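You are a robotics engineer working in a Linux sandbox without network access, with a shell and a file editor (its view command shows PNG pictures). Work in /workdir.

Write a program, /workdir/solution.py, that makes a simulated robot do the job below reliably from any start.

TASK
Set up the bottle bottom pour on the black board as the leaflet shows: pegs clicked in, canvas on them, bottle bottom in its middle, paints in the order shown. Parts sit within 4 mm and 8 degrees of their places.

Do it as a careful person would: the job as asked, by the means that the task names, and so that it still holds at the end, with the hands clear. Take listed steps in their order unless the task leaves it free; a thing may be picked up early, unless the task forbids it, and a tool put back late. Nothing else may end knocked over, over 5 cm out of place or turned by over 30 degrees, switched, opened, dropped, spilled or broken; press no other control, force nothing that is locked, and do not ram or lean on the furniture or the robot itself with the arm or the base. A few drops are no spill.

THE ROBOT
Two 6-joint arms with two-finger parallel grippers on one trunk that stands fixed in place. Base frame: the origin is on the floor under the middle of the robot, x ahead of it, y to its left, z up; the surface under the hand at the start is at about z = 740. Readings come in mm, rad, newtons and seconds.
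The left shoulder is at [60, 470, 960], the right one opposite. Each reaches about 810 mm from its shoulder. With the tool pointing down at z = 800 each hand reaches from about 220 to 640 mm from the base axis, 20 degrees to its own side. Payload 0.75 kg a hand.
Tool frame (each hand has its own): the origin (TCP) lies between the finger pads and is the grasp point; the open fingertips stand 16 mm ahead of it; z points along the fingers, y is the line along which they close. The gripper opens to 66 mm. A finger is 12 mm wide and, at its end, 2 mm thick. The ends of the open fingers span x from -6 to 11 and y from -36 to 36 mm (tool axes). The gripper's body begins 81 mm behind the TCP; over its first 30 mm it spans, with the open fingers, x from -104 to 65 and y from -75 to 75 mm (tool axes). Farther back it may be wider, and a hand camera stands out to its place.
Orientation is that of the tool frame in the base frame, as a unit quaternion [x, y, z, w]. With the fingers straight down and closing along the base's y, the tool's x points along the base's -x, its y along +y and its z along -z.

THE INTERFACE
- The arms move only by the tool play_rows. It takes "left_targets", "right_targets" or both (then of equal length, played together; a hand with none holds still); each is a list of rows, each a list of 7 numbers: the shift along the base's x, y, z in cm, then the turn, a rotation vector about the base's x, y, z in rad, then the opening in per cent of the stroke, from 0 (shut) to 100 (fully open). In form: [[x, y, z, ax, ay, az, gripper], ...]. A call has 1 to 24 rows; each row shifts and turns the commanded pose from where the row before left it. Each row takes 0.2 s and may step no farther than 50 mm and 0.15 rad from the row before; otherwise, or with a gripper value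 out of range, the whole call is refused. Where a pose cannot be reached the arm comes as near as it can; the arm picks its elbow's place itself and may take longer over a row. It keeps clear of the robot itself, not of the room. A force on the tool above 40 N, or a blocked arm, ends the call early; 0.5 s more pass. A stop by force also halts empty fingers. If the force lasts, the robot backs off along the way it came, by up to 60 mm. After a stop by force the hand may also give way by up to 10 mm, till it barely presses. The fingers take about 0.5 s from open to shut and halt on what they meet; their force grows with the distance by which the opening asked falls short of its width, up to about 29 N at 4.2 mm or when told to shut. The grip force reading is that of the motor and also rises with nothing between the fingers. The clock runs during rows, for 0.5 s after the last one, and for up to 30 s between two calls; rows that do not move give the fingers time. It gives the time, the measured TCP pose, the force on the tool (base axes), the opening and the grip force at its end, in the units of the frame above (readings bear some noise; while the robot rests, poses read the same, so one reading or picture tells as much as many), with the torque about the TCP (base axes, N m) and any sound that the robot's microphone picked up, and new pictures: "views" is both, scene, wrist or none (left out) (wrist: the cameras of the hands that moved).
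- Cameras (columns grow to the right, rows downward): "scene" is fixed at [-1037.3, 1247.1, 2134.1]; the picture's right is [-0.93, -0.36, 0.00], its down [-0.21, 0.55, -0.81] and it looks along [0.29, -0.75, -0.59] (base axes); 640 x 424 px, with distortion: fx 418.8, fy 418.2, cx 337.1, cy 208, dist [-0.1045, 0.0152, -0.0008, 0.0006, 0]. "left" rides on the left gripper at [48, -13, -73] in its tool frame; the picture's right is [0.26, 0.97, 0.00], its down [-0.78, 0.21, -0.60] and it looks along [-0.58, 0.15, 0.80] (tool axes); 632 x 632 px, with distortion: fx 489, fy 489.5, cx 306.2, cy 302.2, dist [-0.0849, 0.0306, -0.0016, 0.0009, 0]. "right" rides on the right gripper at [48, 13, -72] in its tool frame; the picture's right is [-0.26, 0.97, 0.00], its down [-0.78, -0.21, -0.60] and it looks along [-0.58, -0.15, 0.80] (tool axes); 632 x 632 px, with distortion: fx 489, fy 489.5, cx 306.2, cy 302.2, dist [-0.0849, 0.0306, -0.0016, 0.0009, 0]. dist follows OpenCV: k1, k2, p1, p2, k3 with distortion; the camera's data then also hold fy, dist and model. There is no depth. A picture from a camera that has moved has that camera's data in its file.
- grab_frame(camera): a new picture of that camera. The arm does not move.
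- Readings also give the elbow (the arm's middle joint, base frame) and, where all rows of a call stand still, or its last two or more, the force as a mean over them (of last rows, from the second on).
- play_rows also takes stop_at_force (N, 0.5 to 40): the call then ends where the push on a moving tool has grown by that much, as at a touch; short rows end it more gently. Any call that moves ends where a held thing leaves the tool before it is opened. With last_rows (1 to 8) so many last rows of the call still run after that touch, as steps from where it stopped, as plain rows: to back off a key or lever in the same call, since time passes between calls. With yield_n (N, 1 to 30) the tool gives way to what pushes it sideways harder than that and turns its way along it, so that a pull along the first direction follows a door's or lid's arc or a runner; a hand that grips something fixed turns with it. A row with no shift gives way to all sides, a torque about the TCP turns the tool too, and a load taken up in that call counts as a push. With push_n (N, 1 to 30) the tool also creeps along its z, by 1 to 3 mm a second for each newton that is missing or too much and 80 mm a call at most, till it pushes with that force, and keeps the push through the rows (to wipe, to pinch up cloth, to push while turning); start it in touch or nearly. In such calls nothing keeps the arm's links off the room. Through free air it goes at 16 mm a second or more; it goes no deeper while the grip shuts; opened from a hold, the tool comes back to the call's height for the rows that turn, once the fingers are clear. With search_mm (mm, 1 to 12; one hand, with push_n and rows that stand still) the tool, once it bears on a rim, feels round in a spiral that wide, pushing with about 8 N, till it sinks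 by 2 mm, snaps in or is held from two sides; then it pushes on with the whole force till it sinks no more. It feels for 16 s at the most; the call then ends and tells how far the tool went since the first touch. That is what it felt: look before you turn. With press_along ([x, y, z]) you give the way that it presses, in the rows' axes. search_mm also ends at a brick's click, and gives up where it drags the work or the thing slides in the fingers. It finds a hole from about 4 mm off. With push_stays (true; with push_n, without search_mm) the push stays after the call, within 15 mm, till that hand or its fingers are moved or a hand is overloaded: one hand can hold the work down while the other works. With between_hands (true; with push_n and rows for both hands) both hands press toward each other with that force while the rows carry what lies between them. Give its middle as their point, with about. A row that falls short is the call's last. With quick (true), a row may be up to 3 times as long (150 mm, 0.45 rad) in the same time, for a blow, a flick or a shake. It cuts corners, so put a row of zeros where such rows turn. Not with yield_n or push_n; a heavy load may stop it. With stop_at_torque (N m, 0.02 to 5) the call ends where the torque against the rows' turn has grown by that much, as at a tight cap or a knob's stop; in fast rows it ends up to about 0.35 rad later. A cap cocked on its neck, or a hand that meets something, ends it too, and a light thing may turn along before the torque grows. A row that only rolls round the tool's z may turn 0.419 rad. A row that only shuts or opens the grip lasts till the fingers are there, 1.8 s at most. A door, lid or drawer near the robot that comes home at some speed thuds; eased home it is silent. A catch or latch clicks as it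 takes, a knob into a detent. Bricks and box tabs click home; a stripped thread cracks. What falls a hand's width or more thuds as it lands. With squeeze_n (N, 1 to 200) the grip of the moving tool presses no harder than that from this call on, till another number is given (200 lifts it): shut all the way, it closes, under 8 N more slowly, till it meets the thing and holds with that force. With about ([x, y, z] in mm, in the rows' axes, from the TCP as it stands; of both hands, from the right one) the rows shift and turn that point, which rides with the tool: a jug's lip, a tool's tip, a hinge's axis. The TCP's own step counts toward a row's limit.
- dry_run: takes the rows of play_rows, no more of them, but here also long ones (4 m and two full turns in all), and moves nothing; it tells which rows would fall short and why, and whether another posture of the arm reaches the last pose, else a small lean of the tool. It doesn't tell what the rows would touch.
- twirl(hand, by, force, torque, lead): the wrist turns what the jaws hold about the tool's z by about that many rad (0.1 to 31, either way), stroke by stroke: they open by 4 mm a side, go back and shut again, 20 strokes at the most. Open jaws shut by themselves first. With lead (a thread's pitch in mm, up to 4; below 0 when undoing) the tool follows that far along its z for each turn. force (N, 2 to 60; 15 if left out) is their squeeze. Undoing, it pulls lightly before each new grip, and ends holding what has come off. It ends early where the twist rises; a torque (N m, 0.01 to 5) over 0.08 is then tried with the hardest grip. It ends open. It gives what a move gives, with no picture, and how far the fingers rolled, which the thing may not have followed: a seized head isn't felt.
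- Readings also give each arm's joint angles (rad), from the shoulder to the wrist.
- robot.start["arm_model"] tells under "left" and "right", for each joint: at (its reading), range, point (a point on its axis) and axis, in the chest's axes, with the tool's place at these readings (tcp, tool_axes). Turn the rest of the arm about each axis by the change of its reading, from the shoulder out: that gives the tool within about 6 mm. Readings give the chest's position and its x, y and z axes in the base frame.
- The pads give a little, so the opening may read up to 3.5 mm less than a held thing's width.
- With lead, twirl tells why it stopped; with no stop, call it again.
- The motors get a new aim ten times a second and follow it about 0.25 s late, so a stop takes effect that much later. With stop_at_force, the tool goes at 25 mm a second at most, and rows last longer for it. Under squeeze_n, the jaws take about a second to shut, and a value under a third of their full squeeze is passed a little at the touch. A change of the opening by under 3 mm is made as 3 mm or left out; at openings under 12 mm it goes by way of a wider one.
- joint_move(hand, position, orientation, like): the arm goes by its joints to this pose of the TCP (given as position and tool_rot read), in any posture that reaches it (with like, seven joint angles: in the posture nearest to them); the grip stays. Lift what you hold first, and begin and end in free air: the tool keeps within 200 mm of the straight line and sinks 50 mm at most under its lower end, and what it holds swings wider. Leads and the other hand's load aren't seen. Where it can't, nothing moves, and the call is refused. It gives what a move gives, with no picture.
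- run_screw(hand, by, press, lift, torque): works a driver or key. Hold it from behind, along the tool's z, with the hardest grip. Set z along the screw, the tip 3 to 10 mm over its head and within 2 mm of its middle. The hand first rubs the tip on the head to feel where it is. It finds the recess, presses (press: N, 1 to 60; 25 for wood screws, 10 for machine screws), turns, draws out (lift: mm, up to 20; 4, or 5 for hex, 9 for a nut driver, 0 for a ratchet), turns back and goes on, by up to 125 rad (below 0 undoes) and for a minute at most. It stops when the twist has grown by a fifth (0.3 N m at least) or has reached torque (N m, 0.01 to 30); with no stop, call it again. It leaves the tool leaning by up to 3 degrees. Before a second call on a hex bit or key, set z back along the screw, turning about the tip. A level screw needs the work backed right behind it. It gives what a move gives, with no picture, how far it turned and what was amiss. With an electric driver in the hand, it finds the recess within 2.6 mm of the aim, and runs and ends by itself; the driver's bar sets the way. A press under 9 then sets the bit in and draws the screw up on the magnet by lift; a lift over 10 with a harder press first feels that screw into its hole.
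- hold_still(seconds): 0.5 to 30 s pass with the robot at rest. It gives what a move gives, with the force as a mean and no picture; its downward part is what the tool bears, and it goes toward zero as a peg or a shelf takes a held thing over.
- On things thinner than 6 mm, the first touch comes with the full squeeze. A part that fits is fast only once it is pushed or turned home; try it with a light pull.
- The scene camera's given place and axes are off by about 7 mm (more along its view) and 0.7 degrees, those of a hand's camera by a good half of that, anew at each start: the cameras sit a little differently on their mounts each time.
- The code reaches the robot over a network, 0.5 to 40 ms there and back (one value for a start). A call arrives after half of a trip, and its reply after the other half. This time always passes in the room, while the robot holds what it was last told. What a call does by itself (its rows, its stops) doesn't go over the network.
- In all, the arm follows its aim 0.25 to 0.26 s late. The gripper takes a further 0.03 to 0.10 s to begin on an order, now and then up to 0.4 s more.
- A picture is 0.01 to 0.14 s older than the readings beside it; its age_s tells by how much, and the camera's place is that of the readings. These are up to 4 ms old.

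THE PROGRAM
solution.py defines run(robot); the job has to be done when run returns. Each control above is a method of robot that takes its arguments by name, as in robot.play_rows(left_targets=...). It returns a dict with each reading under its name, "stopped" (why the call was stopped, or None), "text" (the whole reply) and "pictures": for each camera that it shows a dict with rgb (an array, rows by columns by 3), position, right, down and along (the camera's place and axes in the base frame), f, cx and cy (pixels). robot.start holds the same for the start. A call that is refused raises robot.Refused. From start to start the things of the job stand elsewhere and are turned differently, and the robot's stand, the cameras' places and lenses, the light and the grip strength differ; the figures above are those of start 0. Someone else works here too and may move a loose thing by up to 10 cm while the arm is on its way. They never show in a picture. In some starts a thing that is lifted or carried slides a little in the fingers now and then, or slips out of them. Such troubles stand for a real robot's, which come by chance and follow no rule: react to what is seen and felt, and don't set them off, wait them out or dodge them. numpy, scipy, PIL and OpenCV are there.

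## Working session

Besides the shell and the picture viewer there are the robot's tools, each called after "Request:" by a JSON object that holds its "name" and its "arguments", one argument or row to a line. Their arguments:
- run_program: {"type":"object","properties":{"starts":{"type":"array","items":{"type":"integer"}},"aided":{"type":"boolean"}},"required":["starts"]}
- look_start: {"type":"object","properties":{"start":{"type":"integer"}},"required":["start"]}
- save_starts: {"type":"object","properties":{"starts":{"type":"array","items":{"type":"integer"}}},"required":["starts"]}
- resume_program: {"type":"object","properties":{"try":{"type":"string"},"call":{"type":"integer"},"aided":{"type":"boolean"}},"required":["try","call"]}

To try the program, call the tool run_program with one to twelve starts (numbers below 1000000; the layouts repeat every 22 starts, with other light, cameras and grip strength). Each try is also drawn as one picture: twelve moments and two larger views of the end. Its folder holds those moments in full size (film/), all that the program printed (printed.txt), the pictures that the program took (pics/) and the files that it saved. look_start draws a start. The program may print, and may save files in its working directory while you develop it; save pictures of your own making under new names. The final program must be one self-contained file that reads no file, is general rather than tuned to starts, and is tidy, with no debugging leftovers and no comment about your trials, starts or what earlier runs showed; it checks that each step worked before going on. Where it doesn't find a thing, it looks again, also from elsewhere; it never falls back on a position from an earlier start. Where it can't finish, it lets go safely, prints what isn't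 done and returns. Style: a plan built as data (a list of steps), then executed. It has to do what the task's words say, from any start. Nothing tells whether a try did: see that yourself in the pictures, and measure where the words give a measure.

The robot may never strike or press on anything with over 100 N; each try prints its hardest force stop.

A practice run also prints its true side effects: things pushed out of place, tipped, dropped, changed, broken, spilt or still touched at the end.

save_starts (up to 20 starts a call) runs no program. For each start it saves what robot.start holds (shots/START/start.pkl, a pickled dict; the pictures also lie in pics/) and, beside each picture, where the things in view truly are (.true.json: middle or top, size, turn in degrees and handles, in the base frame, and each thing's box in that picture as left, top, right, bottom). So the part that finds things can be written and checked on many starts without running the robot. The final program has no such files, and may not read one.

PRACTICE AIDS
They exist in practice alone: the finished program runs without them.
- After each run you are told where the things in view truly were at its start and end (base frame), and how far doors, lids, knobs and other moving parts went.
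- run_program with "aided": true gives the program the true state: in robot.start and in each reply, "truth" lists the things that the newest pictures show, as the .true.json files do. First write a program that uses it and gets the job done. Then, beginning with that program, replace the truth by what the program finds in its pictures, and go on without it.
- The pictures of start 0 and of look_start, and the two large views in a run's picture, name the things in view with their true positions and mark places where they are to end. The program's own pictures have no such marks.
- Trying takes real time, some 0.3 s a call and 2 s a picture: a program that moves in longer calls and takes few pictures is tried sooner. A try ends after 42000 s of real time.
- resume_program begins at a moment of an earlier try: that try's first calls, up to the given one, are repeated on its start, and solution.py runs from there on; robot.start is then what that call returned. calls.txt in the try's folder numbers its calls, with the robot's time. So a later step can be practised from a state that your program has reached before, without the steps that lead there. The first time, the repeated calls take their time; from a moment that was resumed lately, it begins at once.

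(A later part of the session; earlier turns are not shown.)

View /workdir/runs/037_start64/film.png

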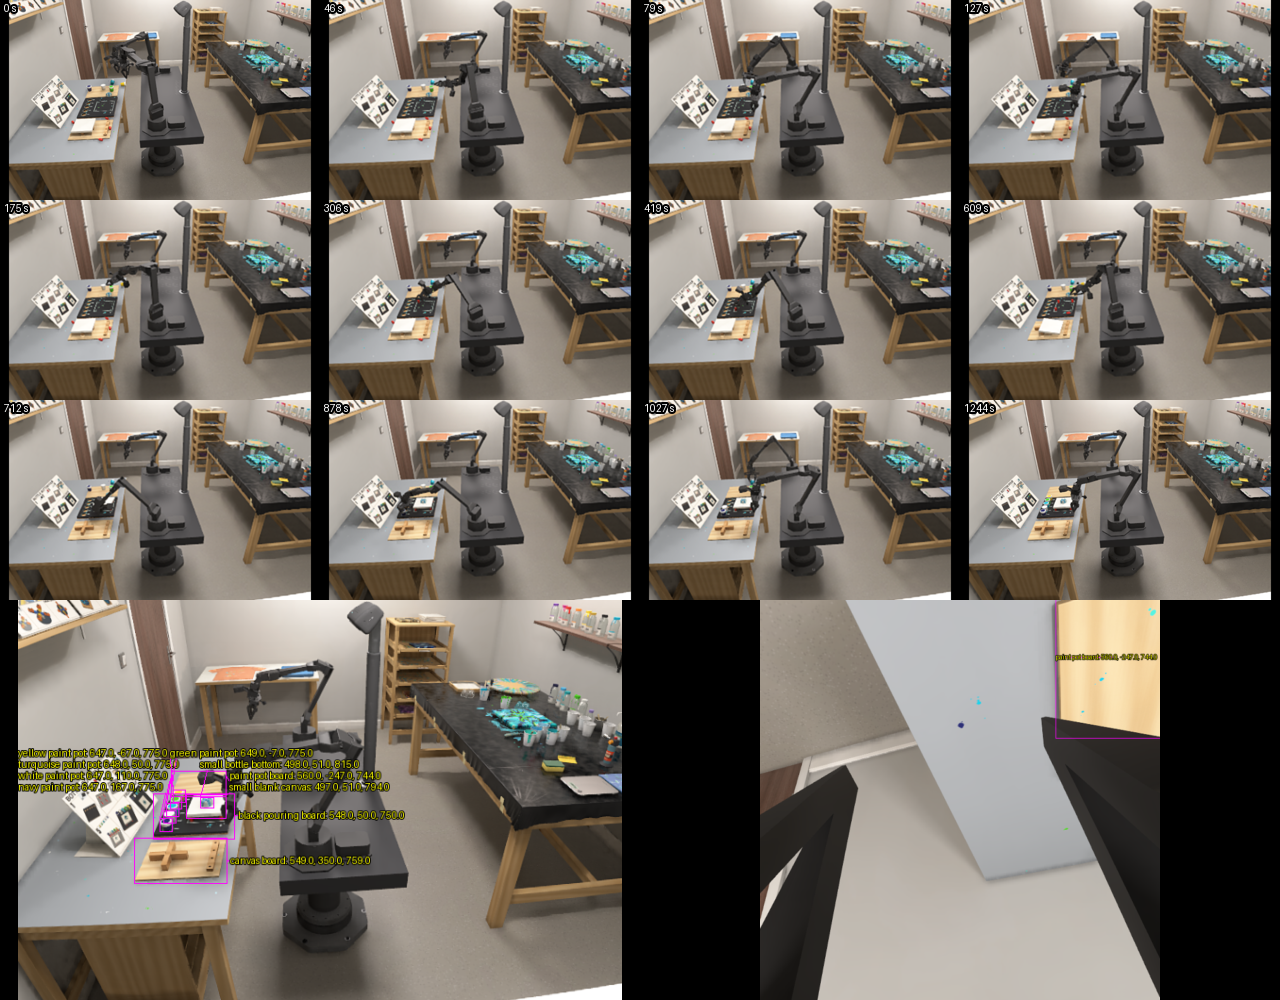

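```bash
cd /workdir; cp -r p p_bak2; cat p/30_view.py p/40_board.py
```

```text
# ------------------------------------------------------------------------------ pictures

def nominal_mount(hand):
    """Pose of a hand's camera (x right, y down, z ahead) in the tool frame, as designed."""
    side = SIDES[hand]
    return (shift(48.2, -12.7 * side, -72) @ turn(2, rad(165.15) * side) @ turn(1, rad(36.64))
            @ turn(2, rad(-90)))


def sample(image, pixels):
    """Values of a float image at pixel places; NaN outside of it."""
    flat = np.nan_to_num(pixels, nan=-9).reshape(-1, 2).astype(np.float32)
    padded = np.vstack([flat, np.zeros((-len(flat) % 1024 or 1024, 2), np.float32)])
    values = cv2.remap(image, padded.reshape(-1, 1024, 2), None, cv2.INTER_LINEAR,
                       borderMode=cv2.BORDER_CONSTANT, borderValue=(np.nan,) * 4)
    tail = image.shape[2:]
    return values.reshape(-1, *tail)[:len(flat)].reshape(pixels.shape[:-1] + tail)


class View:
    """A picture of a hand camera with the pose that it was taken from."""

    def __init__(self, picture, tool, mount, gap):
        self.rgb = np.asarray(picture['rgb'], np.uint8)
        self.lens = np.array([[picture['f'], 0, picture['cx']],
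                              [0, picture.get('fy', picture['f']), picture['cy']], [0, 0, 1]])
        self.distortion = np.array(picture.get('dist', np.zeros(5)), float)
        self.tool, self.pose, self.gap = tool, tool @ mount, gap
        self.layers = {}
        hidden = np.zeros(self.rgb.shape[:2], np.uint8)
        for side in (1, -1):
            corners = self.project(carry(tool, finger_corners(gap, side)[:48]), clip=False)
            cv2.fillConvexPoly(hidden, cv2.convexHull(corners.round().astype(np.int32)), 1)
        self.fingers = cv2.dilate(hidden, np.ones((7, 7), np.uint8)) > 0

    @property
    def eye(self):
        return self.pose[:3, 3]

    def from_tool(self):
        """The same view, placed in the tool's frame."""
        view = copy.copy(self)
        view.tool, view.pose = np.eye(4), inverse(self.tool) @ self.pose
        return view

    def project(self, points, clip=True):
        """Pixel places of points; NaN for those far outside the field of view."""
        local = (np.asarray(points, float) - self.eye) @ self.pose[:3, :3]
        depth = np.maximum(local[..., 2], 1e-3)
        x, y = local[..., 0] / depth, local[..., 1] / depth
        k1, k2, p1, p2 = self.distortion[:4]
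        square = np.minimum(x * x + y * y, 1.4)
        radial = 1 + k1 * square + k2 * square ** 2
        bent = np.stack([x * radial + 2 * p1 * x * y + p2 * (square + 2 * x * x),
                         y * radial + p1 * (square + 2 * y * y) + 2 * p2 * x * y], -1)
        pixels = bent * self.lens[[0, 1], [0, 1]] + self.lens[:2, 2]
        return np.where((square < 1.4)[..., None], pixels, np.nan) if clip else pixels

    def rays(self, pixels):
        flat = np.asarray(pixels, float).reshape(-1, 1, 2)
        ideal = cv2.undistortPoints(flat, self.lens, self.distortion).reshape(-1, 2)
        return unit(np.c_[ideal, np.ones(len(ideal))]) @ self.pose[:3, :3].T

    def on_level(self, pixels, z):
        """Where the rays through pixels meet the level plane at height z."""
        rays = self.rays(pixels)
        return self.eye + rays * ((z - self.eye[2]) / np.minimum(rays[:, 2:], -1e-3))

    def layer(self, paint):
        """The float image paint(rgb), with NaN where the fingers hide the scene."""
        if paint not in self.layers:
            image = np.array(paint(self.rgb.astype(np.float32)), np.float32)
            image[self.fingers] = np.nan
            self.layers[paint] = image
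        return self.layers[paint]

    def read(self, paint, points):
        return sample(self.layer(paint), self.project(points))


def paleness(rgb):
    return rgb.min(2)


def level_grid(centre, reach, step):
    """Points of a square, level grid: rows run along y, columns along x."""
    ticks = np.arange(-reach, reach + step / 2, step)
    x, y = np.meshgrid(ticks, ticks)
    return np.stack([x, y, 0 * x], -1) + centre


# ------------------------------------------------------------------------------ fitting outlines

@dataclass
class Outline:
    """Points on the contours of a thing, in its frame, with the directions across them.

    A width above 0 marks a bright line of that width; 0 an edge with the thing on the inner side.
    """
    points: np.ndarray
    across: np.ndarray
    along: np.ndarray
    width: np.ndarray

    def __add__(self, other):
        return Outline(*(np.concatenate(pair) for pair in zip(vars(self).values(),
                                                              vars(other).values())))

    def __getitem__(self, index):
        return Outline(*(part[index] for part in vars(self).values()))

    def at(self, pose):
        rotation = pose[:3, :3].T
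        return Outline(carry(pose, self.points), self.across @ rotation, self.along @ rotation,
                       self.width)


def ring(radius, count, z=0.0, width=0.0):
    outward = circle(1, count)
    return Outline(circle(radius, count, z), outward, np.cross(Z, outward), np.full(count, width))


def rectangle(half_x, half_y, count, width=0.0):
    spread = np.linspace(-0.93, 0.93, count)[:, None]
    sides = []
    for outward, along, out, half in ((X, Y, half_x, half_y), (Y, X, half_y, half_x)):
        for sign in (1, -1):
            sides.append(Outline(sign * out * outward + spread * half * along,
                                 np.tile(sign * outward, (count, 1)), np.tile(along, (count, 1)),
                                 np.full(count, width)))
    return sum(sides[1:], sides[0])


def image_normals(view, outline):
    """Pixels of an outline, its outward normals in the picture, and pixels per mm across it."""
    pixels = view.project(outline.points)
    normals = unit(view.project(outline.points + 0.1 * outline.along) - pixels)[:, ::-1] * [1, -1]
    scale = ((view.project(outline.points + 0.1 * outline.across) - pixels) * normals).sum(1) * 10
    return pixels, normals * np.where(scale < 0, -1, 1)[:, None], abs(scale)


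def snap(view, outline, paint, span, contrast):
    """Seeks each point of an outline across it, up to span mm away, in a layer of the view.

    Returns the indices of the points found, their pixels, the normals there, and how many of the
    points were in sight.
    """
    pixels, normals, scale = image_normals(view, outline)
    reach = np.clip(span * view.lens[0, 0] / norm(outline.points - view.eye), 2.0, 45.0)
    flank = np.clip(np.nan_to_num(outline.width * scale) / 2 + 2, 2, 16)
    edge = outline.width == 0
    flank = np.round(np.where(edge, 1.5, flank) * 2).astype(int)
    half, pad = int(2 * reach.max()) + 3, flank.max()
    steps = np.arange(-half - pad, half + pad + 1) / 2
    profiles = sample(view.layer(paint), pixels[:, None] + steps[:, None] * normals[:, None])
    rows, columns = np.arange(len(pixels))[:, None], np.arange(pad, pad + 2 * half + 1)
    inner = profiles[rows, columns - flank[:, None]]
    outer = profiles[rows, columns + flank[:, None]]
    if profiles.ndim == 3:
        response = norm(inner - outer)
    else:
        response = np.where(edge[:, None], inner - outer,
                            profiles[rows, columns] - np.maximum(inner, outer))
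    offsets = steps[columns]
    in_sight = np.isfinite(response[:, half])
    response = np.nan_to_num(response)
    weighted = response * np.clip(1 - 0.6 * (offsets / reach[:, None]) ** 2, 0, None)
    best = np.where(abs(offsets) <= reach[:, None], weighted, 0).argmax(1)
    peak = response[rows[:, 0], best]
    around = abs(np.arange(len(offsets)) - best[:, None]) <= flank[:, None] + 1
    weights = np.clip(response - peak[:, None] / 2, 0, None) * around
    found = np.flatnonzero(in_sight & (peak > contrast))
    shifts = (weights[found] @ offsets) / weights[found].sum(1)
    return found, pixels[found] + shifts[:, None] * normals[found], normals[found], in_sight.sum()


@dataclass
class Fit:
    """The pose that fits best, and how many outline points in sight agree with it."""
    pose: np.ndarray
    hits: int
    in_sight: int
    points: np.ndarray
    spread: np.ndarray

    @property
    def share(self):
        return self.hits / max(self.in_sight, 1)

    @property
    def score(self):
        return self.hits / (self.in_sight + 15)


def fit_outline(views, outline_for, pose, freedom, spans, paint, contrast, floor=-math.inf):
    """Moves a pose until the outline lies on what the views show.

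    outline_for(eye) gives the outline as seen from a place in the thing's frame. freedom holds
    how far the pose may be expected to shift and turn, in base axes. Nothing shows below floor.
    """
    start, freedom = pose, np.array(freedom, float)
    for span in spans:
        matches, in_sight = [], 0
        for view in views:
            outline = outline_for(carry(inverse(pose), view.eye))
            outline = outline[carry(pose, outline.points)[:, 2] > floor]
            if not len(outline.points):
                continue
            found, pixels, normals, count = snap(view, outline.at(pose), paint, span, contrast)
            in_sight += count
            if len(found):
                matches.append((view, outline.points[found], pixels, normals))
        if not matches:
            return Fit(start, 0, in_sight, np.zeros((0, 3)), freedom)
        for _ in range(4):
            rows, misses, tolerances = [], [], []
            for view, points, pixels, normals in matches:
                points = carry(pose, points)
                here = view.project(points, clip=False)
                slope = np.stack([((view.project(points + 0.1 * axis, clip=False) - here)
                                   * normals).sum(1) * 10 for axis in np.eye(3)], 1)
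                rows.append(np.c_[slope, np.cross(points - pose[:3, 3], slope)] * freedom)
                misses.append(((pixels - here) * normals).sum(1))
                tolerances.append(np.maximum(norm(slope) * span / 3, 0.6))
            rows, misses, tolerances = map(np.concatenate, (rows, misses, tolerances))
            weights = 1 / (tolerances ** 2 + misses ** 2)
            information = rows.T @ (rows * weights[:, None]) + np.eye(6)
            pull = rows.T @ (weights * misses) - difference(pose, start) / np.maximum(freedom, 1e-6)
            pose = displaced(pose, np.linalg.solve(information, pull) * freedom)
    agree = abs(misses) < np.maximum(tolerances * 1.5, 1.2)
    points = np.concatenate([match[1] for match in matches])[agree]
    return Fit(pose, int(agree.sum()), int(in_sight), points,
               np.sqrt(np.diag(np.linalg.inv(information))) * freedom)


# ------------------------------------------------------------------------------ the black board

TABLE = 740.0
BOARD_TOP, BOARD_HALF = 761.0, 150.0
SQUARE_MIDDLE = np.array([0, -50.0, 0])
HOLES = [SQUARE_MIDDLE + (62 * u, 62 * v, 0) for v in (1, -1) for u in (1, -1)]
SOCKETS = [np.array([58.0 * k, 102, 0]) for k in range(-2, 3)]
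MARKINGS = sum([ring(5.7, 12, width=1.5).at(shift(*hole)) for hole in HOLES]
               + [ring(21.1, 24, width=1.5).at(shift(*socket)) for socket in SOCKETS],
               rectangle(78.1, 78.1, 30, width=2.5).at(shift(*SQUARE_MIDDLE)))


def seek_markings(view, guess, yaws):
    """Coarse pose of the board: its white lines are matched in a top view of the picture."""
    step, reach, size = 2.0, 360, 200
    plan = view.read(paleness, level_grid([*guess[:2, 3], BOARD_TOP], reach, step))
    known = np.isfinite(plan)
    lines = cv2.morphologyEx(np.where(known, plan, 255), cv2.MORPH_TOPHAT, np.ones((5, 5)))
    lines = np.clip(lines - 6, 0, 30) * cv2.erode(known.astype(np.uint8), np.ones((5, 5)))
    lines = cv2.GaussianBlur(lines, (0, 0), 1.2)
    lines -= cv2.GaussianBlur(lines, (0, 0), 5)
    best = (-math.inf,)
    for scale, yaw in itertools.product((0.93, 0.965, 1, 1.035, 1.07), yaws):
        stencil = np.zeros((size, size), np.float32)
        dots = np.round(carry(turn(2, yaw), MARKINGS.points) * scale / step + size / 2).astype(int)
        stencil[dots[:, 1], dots[:, 0]] = 1
        _, score, _, corner = cv2.minMaxLoc(cv2.matchTemplate(lines, stencil, cv2.TM_CCORR))
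        best = max(best, (score, scale, yaw, corner))
    _, scale, yaw, corner = best
    seen = np.r_[guess[:2, 3] + (np.array(corner) + size / 2) * step - reach, BOARD_TOP]
    return shift(*(view.eye + (seen - view.eye) / scale)) @ turn(2, yaw)


def fit_markings(views, guess, freedom, spans, covers):
    """Fits the board's pose to those of its markings that no block of covers hides."""
    def uncovered(eye):
        shares = np.linspace(0.005, 0.95, 60)[:, None]
        rays = MARKINGS.points[:, None] * (1 - shares) + eye * shares
        return MARKINGS[clearance(carry(guess, rays), 0, covers) > 2]

    return fit_outline(views, uncovered, guess, freedom, spans, paleness, 12)


def board_as_seen(view, guess, yaw_doubt):
    """The pose at which one view sees the board, free in all six ways, or None."""
    yaws = heading(guess[:, 0]) + np.arange(-yaw_doubt, yaw_doubt + 0.01, rad(2.5))
    fit = fit_markings([view], seek_markings(view, guess, yaws), [30] * 3 + [0.2] * 3,
                       (7, 5, 3, 1.5, 1.5), [])
    return fit if fit.hits > 110 and fit.share > 0.7 else None
```

```bash
cd /workdir && cat p/42_shapes.py; awk 'length>100' p/*.py | wc -l; python -m pyflakes --version; python -m black --version
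```

```text
# ------------------------------------------------------------------------------ shapes

class Lathe:
    """A shape turned about z, given by the z and the radius of its profile's corners."""

    def __init__(self, profile, spacing, disc=0.0):
        self.profile = np.array(profile, float)
        self.spacing, self.disc = spacing, disc
        self.bottom, self.top = self.profile[[0, -1], 0]
        self.radius = self.profile[:, 1].max()

    def radius_at(self, z):
        return np.interp(z, *self.profile.T, left=-1, right=-1)

    def block(self, pose):
        return Block(pose, (self.radius, self.radius, self.top), round=True)

    def balls(self):
        """Small balls on the surface: x, y, z and radius."""
        levels = np.union1d(self.profile[:, 0], np.linspace(self.bottom, self.top, 5))
        points = np.vstack([circle(self.radius_at(z), 12, z) for z in levels])
        return np.c_[points, np.zeros(len(points))]

    def outline(self, eye):
        """The silhouette as seen from the eye, and the disc on top where it shows."""
        corners = np.vstack([(self.bottom, 0), self.profile, (self.top, 0)])
        slopes = np.diff(corners, axis=0)
        parts = [ring(self.disc, 24, self.top)] if self.disc and eye[2] > self.top + 40 else []
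        for (z, radius), before, after in zip(self.profile, slopes, slopes[1:]):
            rim = ring(radius, math.ceil(2 * math.pi * radius / self.spacing), z)
            faces = [unit(rise * rim.across - flare * Z) for rise, flare in (before, after)]
            facing = [((eye - rim.points) * face).sum(1) > 0 for face in faces]
            rim.across = unit(faces[0] + faces[1])
            parts.append(rim[facing[0] != facing[1]])
            rise, flare = after
            cosine = (radius + flare * (eye[2] - z) / max(rise, 1e-6)) / max(norm(eye[:2]), 1e-6)
            count = int(rise / self.spacing)
            for sign in (1, -1) if count and abs(cosine) < 1 else ():
                outward = turn(2, heading(eye) + sign * math.acos(cosine))[:3, 0]
                along = rise * Z + flare * outward
                points = z * Z + radius * outward + np.outer(np.arange(count) + 0.5, along) / count
                parts.append(Outline(points, np.tile(outward, (count, 1)),
                                     np.tile(unit(along), (count, 1)), np.zeros(count)))
        outline = sum(parts[1:], parts[0])
        rays = outline.points + 0.6 * outline.across + np.multiply.outer(
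            np.linspace(-1, 1, 31) * 2 * self.top, unit(eye - outline.points))
        covered = (norm(rays[..., :2]) < self.radius_at(rays[..., 2])).any(0)
        return outline[~covered | (outline.points[:, 2] == self.top) & (outline.across[:, 2] == 0)]


class Dome(Lathe):
    """The bottle bottom, which is told by the five dark lines in its grooves."""

    def __init__(self):
        super().__init__([(-12.5, 28.5), (-2, 28), (7, 24), (12.5, 17)], 5)
        out = np.arange(4, 24.1, 2)
        groove = Outline(np.c_[out, 0 * out, 7.3 - out ** 3 / 1200], np.tile(Y, (len(out), 1)),
                         unit(X - np.outer(out ** 2 / 400, Z)), np.full(len(out), 3.8))
        self.star = sum((groove.at(turn(2, rad(72 * k))) for k in range(1, 5)), groove)

    def outline(self, eye):
        facing = (np.cross(self.star.along, self.star.across) * unit(eye - self.star.points)).sum(1)
        return self.star[facing > 0.45]


class Slab:
    """A box, given by half its size. Its outline has the inner edges only if these show."""

    def __init__(self, half, spacing, inner_edges, bevel=0.0):
        self.half, self.inner_edges = np.array(half, float), inner_edges
        self.bottom, self.top, self.radius = -half[2], half[2], half[0]
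        edges = []
        for k, a, b in itertools.product(range(3), (1, -1), (1, -1)):
            along, first, second = np.roll(np.eye(3), -k, 0) * [[1], [a], [b]]
            count = max(int(2 * half[k] / spacing), 8 * inner_edges)
            steps = ((np.arange(count) + 0.5) / max(count, 1) * 2 - 1)[:, None]
            edges.append((Outline((first + second + steps * along) * (self.half - bevel),
                                  np.tile(unit(first + second), (count, 1)),
                                  np.tile(along, (count, 1)), np.zeros(count)),
                          np.tile([first, second], (count, 1, 1))))
        self.edges = sum((edge for edge, _ in edges[1:]), edges[0][0])
        self.faces = np.concatenate([faces for _, faces in edges])

    def block(self, pose):
        return Block(pose, self.half)

    def balls(self):
        return np.c_[self.edges.points, np.zeros(len(self.faces))]

    def outline(self, eye):
        facing = ((eye - self.edges.points)[:, None] * self.faces).sum(2) > 0
        return self.edges[facing.any(1) if self.inner_edges else facing[:, 0] != facing[:, 1]]


PEG = Lathe([(-17.5, 3.2), (-16.5, 4), (-6.501, 4), (-6.5, 9.5), (11.5, 9.5), (17.5, 7.5)], 2.5)
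POT = Lathe([(-26, 17.5), (19.999, 22), (20, 23.5), (26, 23.5)], 5, disc=18)
PLAIN_POT = Lathe(POT.profile, 5)
DOME = Dome()
CANVAS = Slab((75, 75, 8.5), 6, True, bevel=np.array([0.3, 0.3, 0.8]))
TRAY = Slab((150, 110, 4.5), 15, False)


# ------------------------------------------------------------------------------ colours

def tint(strong, weak):
    """A layer that tells how far some colour channels outshine the others, from 0 to 255."""
    def paint(rgb):
        high, low = rgb[..., strong], rgb[..., weak]
        return 255 * (high.min(-1) - low.max(-1)) / (high.max(-1) + 10)
    return paint


def colours(rgb):
    return rgb


def darkness(rgb):
    return -rgb[..., 1]


def brightness(rgb):
    """Paleness in per cent of the picture's median."""
    return 100 * paleness(rgb) / (np.median(paleness(rgb)) + 1)


def whiteness(rgb):
    """How much paler each spot is than its surroundings."""
    pale = np.log(paleness(rgb) + 10)
    around = cv2.medianBlur(cv2.resize(paleness(rgb), None, fx=0.125, fy=0.125).astype(np.uint8), 25)
    return 400 * (pale - np.log(cv2.resize(around, pale.shape[::-1]) + 10.0))


def red_light(rgb):
    return np.maximum(rgb[..., 0] - 1.15 * rgb[..., 1:].max(-1), 0)


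redness, woodenness, blueness = tint([0], [1, 2]), tint([0], [2]), tint([1, 2], [0])
# Each paint with the layer that shows it and the value above which it does.
PAINTS = {'navy': (tint([2], [0, 1]), 65), 'white': (whiteness, 30), 'green': (tint([1], [0, 2]), 40),
          'turquoise': (blueness, 50), 'yellow': (tint([0, 1], [2]), 115)}


# ------------------------------------------------------------------------------ seeking

def vote(views, paint, threshold, points):
    """For each point, the share of the views in which a layer lies above the threshold there."""
    values = np.array([view.read(paint, points) for view in views])
    return (values > threshold).sum(0) / (np.isfinite(values).sum(0) + 1)


def spots(views, paint, threshold, points, count, span=0):
    """The points of a grid around which the views agree on a patch of a layer, the best first.

    With a span, in steps of the grid, patches that end within it all round come before stripes.
    """
    votes = cv2.GaussianBlur(vote(views, paint, threshold, points), (0, 0), 2)
    if span:
        steps = circle(span, 16)[:8, :2].round().astype(int)
        votes -= 0.4 * np.max([np.roll(votes, step, (0, 1)) + np.roll(votes, -step, (0, 1))
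                               for step in steps], 0)
    peaks = (votes == cv2.dilate(votes, np.ones((7, 7)))) & (votes > (0.1 if span else 0.17))
    peaks &= np.isfinite(points[..., 0])
    return points[peaks][np.argsort(-votes[peaks])][:count]


def seek_outline(views, outline_for, poses, offsets, paint, blur, contrast):
    """Tries each pose at all offsets. Returns the best place for each, the best of them first."""
    results = []
    for pose in poses:
        scores = np.zeros(len(offsets))
        for view in views:
            outline = outline_for(carry(inverse(pose), view.eye)).at(pose)
            _, normals, _ = image_normals(view, outline)
            steps = normals * (blur * view.lens[0, 0] / norm(outline.points - view.eye))[:, None]
            pixels = view.project(outline.points + offsets[:, None])
            inner, outer = (sample(view.layer(paint), pixels + k * steps) for k in (-1, 1))
            if outline.width.any():
                inner, outer = sample(view.layer(paint), pixels), np.maximum(inner, outer)
            change = inner - outer
            response = np.clip(norm(change) if change.ndim == 3 else change, 0, 3 * contrast)
            scores += np.nansum(response - contrast, 1) / max(len(steps), 1)
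        results.append((scores.max(), shift(*offsets[scores.argmax()]) @ pose))
    return [pose for _, pose in sorted(results, key=lambda result: -result[0])]


def offsets_within(reach, step, heights=(0,)):
    ticks = np.arange(-reach, reach + step / 2, step)
    return np.stack(grid(ticks, ticks, heights), 1)


def showing(views, point, count=5):
    """The views that have a point in sight, the nearest first."""
    views = [view for view in views if np.isfinite(view.read(paleness, np.array([point]))[0])]
    return sorted(views, key=lambda view: norm(view.eye - point))[:count]


def best_fit(fits):
    return max(fits, key=lambda fit: fit.score)


def lying(point, tilt, count):
    return shift(*point) @ turn(2, np.arange(count) * 2 * math.pi / count) @ turn(1, tilt)


def scan(views, outline_for, centre, reach, yaws, paint, contrast):
    """The likeliest level poses of a large thing anywhere within reach of a place."""
    tiles = level_grid(centre, max(round(reach / 100 - 0.5), 0) * 100, 100).reshape(-1, 3)
    poses = [shift(*tile) @ turn(2, yaw) for tile in tiles for yaw in yaws]
    poses = seek_outline(views, outline_for, poses, offsets_within(50, 12.5), paint, 9, contrast)
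    poses = [pose @ turn(2, rad(more)) for pose in poses[:4] for more in (-4, 0, 4)]
    return seek_outline(views, outline_for, poses, offsets_within(9, 3), paint, 3, contrast)[:4]


def find_trays(views):
    """Poses of the wooden boards that the parts lie on and around."""
    trays = []
    for spot in spots(views, woodenness, 50, level_grid([500, 0, TABLE + TRAY.top], 700, 25), 3):
        near = showing(views, spot, 7)
        poses = scan(near, TRAY.outline, spot, 150, rad(np.arange(0, 180, 10)), woodenness, 25)
        fit = best_fit(fit_outline(near, TRAY.outline, pose, [6, 6, 0.5, 0, 0, 0.1], (6, 4, 2, 2),
                                   woodenness, 25) for pose in poses)
        wood = vote(near, woodenness, 50, carry(fit.pose, level_grid(TRAY.top * Z, 100, 20))).mean()
        apart = all(norm(fit.pose[:3, 3] - tray[:3, 3]) > 200 for tray in trays)
        if fit.share > 0.45 and fit.hits > 50 and wood > 0.3 and apart:
            trays.append(fit.pose)
    return trays[:2]


# The leaflet's frame lies on the table under the middle of its lower edge, with y toward its back.
# Its last picture shows the finished board from above.
SHEET = turn(0, rad(60)) @ shift(y=155)
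PLAN_VIEW, PLAN_SCALE = SHEET @ shift(126.3, -84.8), 0.3433


def plan_outline(eye):
    pale = sum((ring(8, 10).at(shift(*socket * PLAN_SCALE)) for socket in SOCKETS),
               rectangle(26, 26, 8).at(shift(y=-17.8)))
    pale.across = -pale.across
    return (rectangle(51.5, 51.5, 14) + pale).at(PLAN_VIEW)


def find_leaflet(views):
    outline = plan_outline(None)
    poses = scan(views, lambda eye: outline, [700, 0, TABLE], 350, rad(np.arange(-120, -59, 10)),
                 darkness, 25)
    fit = best_fit(fit_outline(views, lambda eye: outline, pose, [8, 8, 1, 0, 0, 0.1],
                               (5, 3, 2, 1.5), darkness, 25) for pose in poses)
    return fit if fit.share > 0.7 and fit.hits > 90 else None


def paint_order(views, leaflet):
    """The paints as the leaflet shows them in the sockets, or None if the views don't tell."""
    order = []
    for socket in SOCKETS:
        disc = carry(leaflet @ PLAN_VIEW, circle(2.5, 6) + socket * PLAN_SCALE)
        seen = np.concatenate([view.read(colours, disc) for view in views])
        seen = seen[np.isfinite(seen[:, 0])]
        if not len(seen):
            return None
        strength = {paint: layer(np.median(seen, 0)) / threshold
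                    for paint, (layer, threshold) in PAINTS.items() if paint != 'white'}
        order.append(max(strength, key=strength.get) if max(strength.values()) > 0.6 else 'white')
    return order if len(set(order)) == len(order) else None
44
python3.13: No module named pyflakes
python3.13: No module named black
```

```bash
cd /workdir && grep -n '.\{101,\}' p/*.py | cut -c3-5,8-400 | sed 's/^[^:]*://' ; grep -n '\.rays\|\.on_level\|\.spread' p/*.py
```

```text
129:    around = cv2.medianBlur(cv2.resize(paleness(rgb), None, fx=0.125, fy=0.125).astype(np.uint8), 25)
139:PAINTS = {'navy': (tint([2], [0, 1]), 65), 'white': (whiteness, 30), 'green': (tint([1], [0, 2]), 40),
137:            raise (Stuck if 'limit' in str(stopped) else Trouble)(f'the {self.hand} arm did not arrive')
194:        """Aims the tool at a pose and, through the give of its joints, pushes straight down there."""
255:            if usable(stops[1:-1]).all() and all(free(a, b, margin) for a, b in zip(stops, stops[1:])):
20:def grips_across(width, opening, tilts, heights, bites, azimuths=(0,), cost=0.0, upright_only=False):
23:    Seen end-on, a part without marks on its top shows nothing of how it slides; such grips cost more.
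25:    tilt, height, bite, azimuth, roll = grid(rad(tilts), heights, bites, rad(azimuths), (0, math.pi))
61:        self.pose, self.whereabouts = None, np.minimum(pose[:3, 3], [math.inf, math.inf, BOARD_TOP + 35])
103:        fit = fit_outline(views, self.shape.outline, pose, freedom, spans, self.layer, self.contrast, floor)
113:        for near, poses in self.guesses(views, lambda step: scene.surface(self, centre, reach, step)):
114:            tries = [self.fit(near, pose, [5] * 3 + [self.doubt] * 3, (5, 3, 2, 1.5, 1.2), scene.floor(pose))
142:            poses = seek_outline(near, PEG.outline, poses, offsets_within(9, 3, (-6, 0, 6)), redness, 2.5, 25)
151:             grips_across(47, 53, [38, 44, 47, 50, 54, 58, 62, 66, 70], [22], [7], cost=0.5, upright_only=True),
161:        return super().credible(views, fit) and vote(views, *self.paint, carry(fit.pose, spine)).mean() > 0.4
169:                yield near, seek_outline(near, self.shape.outline, poses, offsets, colours, 3, 14)[:3]
173:    shape, layer, contrast, squeeze, symmetry, least_share = DOME, staticmethod(darkness), 25, 5, 5, 0.6
186:    """It is taken by its faces at an edge. Lifted, it lines up with the fingers and hangs aslant."""
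190:    grips = [grips_by_edge(shift(8 - CANVAS.half[0], asides) @ pointing(0, math.pi / 2, rolls), asides)]
200:            for spot in spots(views, brightness, 120, surface(25) * [1, 1, 0] + (level + CANVAS.top) * Z, 2):
239:        return [TABLETOP, Block(self.board @ shift(0, 2, -thickness), (BOARD_HALF, BOARD_HALF, thickness)),
246:        return [PLATFORM, *self.fixtures] + [part.shape.block(part.pose) for part in self.others(without)]
283:        """Points on flat ground, well within the area that the boards span, with room for a part."""
284:        corners = np.vstack([carry(block.pose, np.stack(grid([-1, 1], [-1, 1], [0]), 1) * block.half)
323:    return (12 * np.clip(0.95 - q[..., 2], 0, 1) ** 2 + 25 * np.clip(0.55 - abs(q[..., 4]), 0, 1) ** 2
341:        q = np.array([arm.solve(shift(*(way * away).T) @ tools, bend) for away in (0, HOVER / 3, HOVER)])
355:        costs = (awkwardness(q[:, fine]).max(0) + spin_costs[spin[fine]] + grips.costs[grip[fine]] / 2
6:SURVEY = [[(370, 220, 8, 0), (370, 450, 8, 0), (620, 450, 22, 0), (620, 220, 22, 0), (480, 340, 40, 0),
25:            arm.travel(arm.solve(shift(330, arm.foot[1, 3], 1010) @ pointing(0, 0.3), 1), self.blocks())
36:        """A list with a picture of the target from the handiest of these directions, if any will do."""
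37:        q = arm.easiest(arm.viewpoints(target, distances, azimuths, tilts), self.blocks() + UNKNOWN[:1])
49:        for swing, tilts in ((-55, (25, 35)), (55, (25, 35)), (0, (8, 15, 25)), (180, (15, 25)), (0, (45, 55))):
121:        for distance, (x, y), tilt in ((480, (760, 0), 60), (420, (760, -120), 55), (420, (760, 120), 55)):
164:        fit = fit_markings(views, scene.board, [2, 2, 0, 0, 0, 0.005], (3, 2, 1.2), [*scene.things(), *covers])
176:        fit = best_fit(fit_markings(views, on_level(guess, BOARD_TOP), [20, 20, 0, 0, 0, 0.1], (7, 5, 3, 1.5, 1.5), [])
86:        poses = pivot @ turn(1, rad([0, -15, 15, -30, 30, -50, 50])) @ inverse(pivot) @ inverse(self.grip)
97:        """Looks at the part in the hand and at the board, and corrects a hold for what has shifted."""
118:            _, hold = plan_move(self.scene, self.arms, part, goal, self.held, regrip=self.setbacks > 2)
216:        if scene.dome.pose is not None and CANVAS.block(scene.canvas.pose).distance(scene.dome.pose[:3, 3]) < 20:
219:                    return self.work_on(Step(scene.dome, inverse(scene.board) @ pose, Worker.set_aside, 40))
234:        """Finds a part again if it is lost. A peg that has eluded one search may be under the canvas."""
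286:        """Puts down what the hand holds, on open ground if it can, and forgets where the part lies."""
291:            above = arm.easiest(arm.solve(shift(*steps.T) @ arm.tool, np.sign(arm.q[4])), self.blocks(), 5)
4:    return [*(Step(peg, shift(*hole + 6.5 * Z), Worker.plug_in) for peg, hole in zip(scene.pegs, HOLES)),
p/30_view.py:66:        rays = self.rays(pixels)
```

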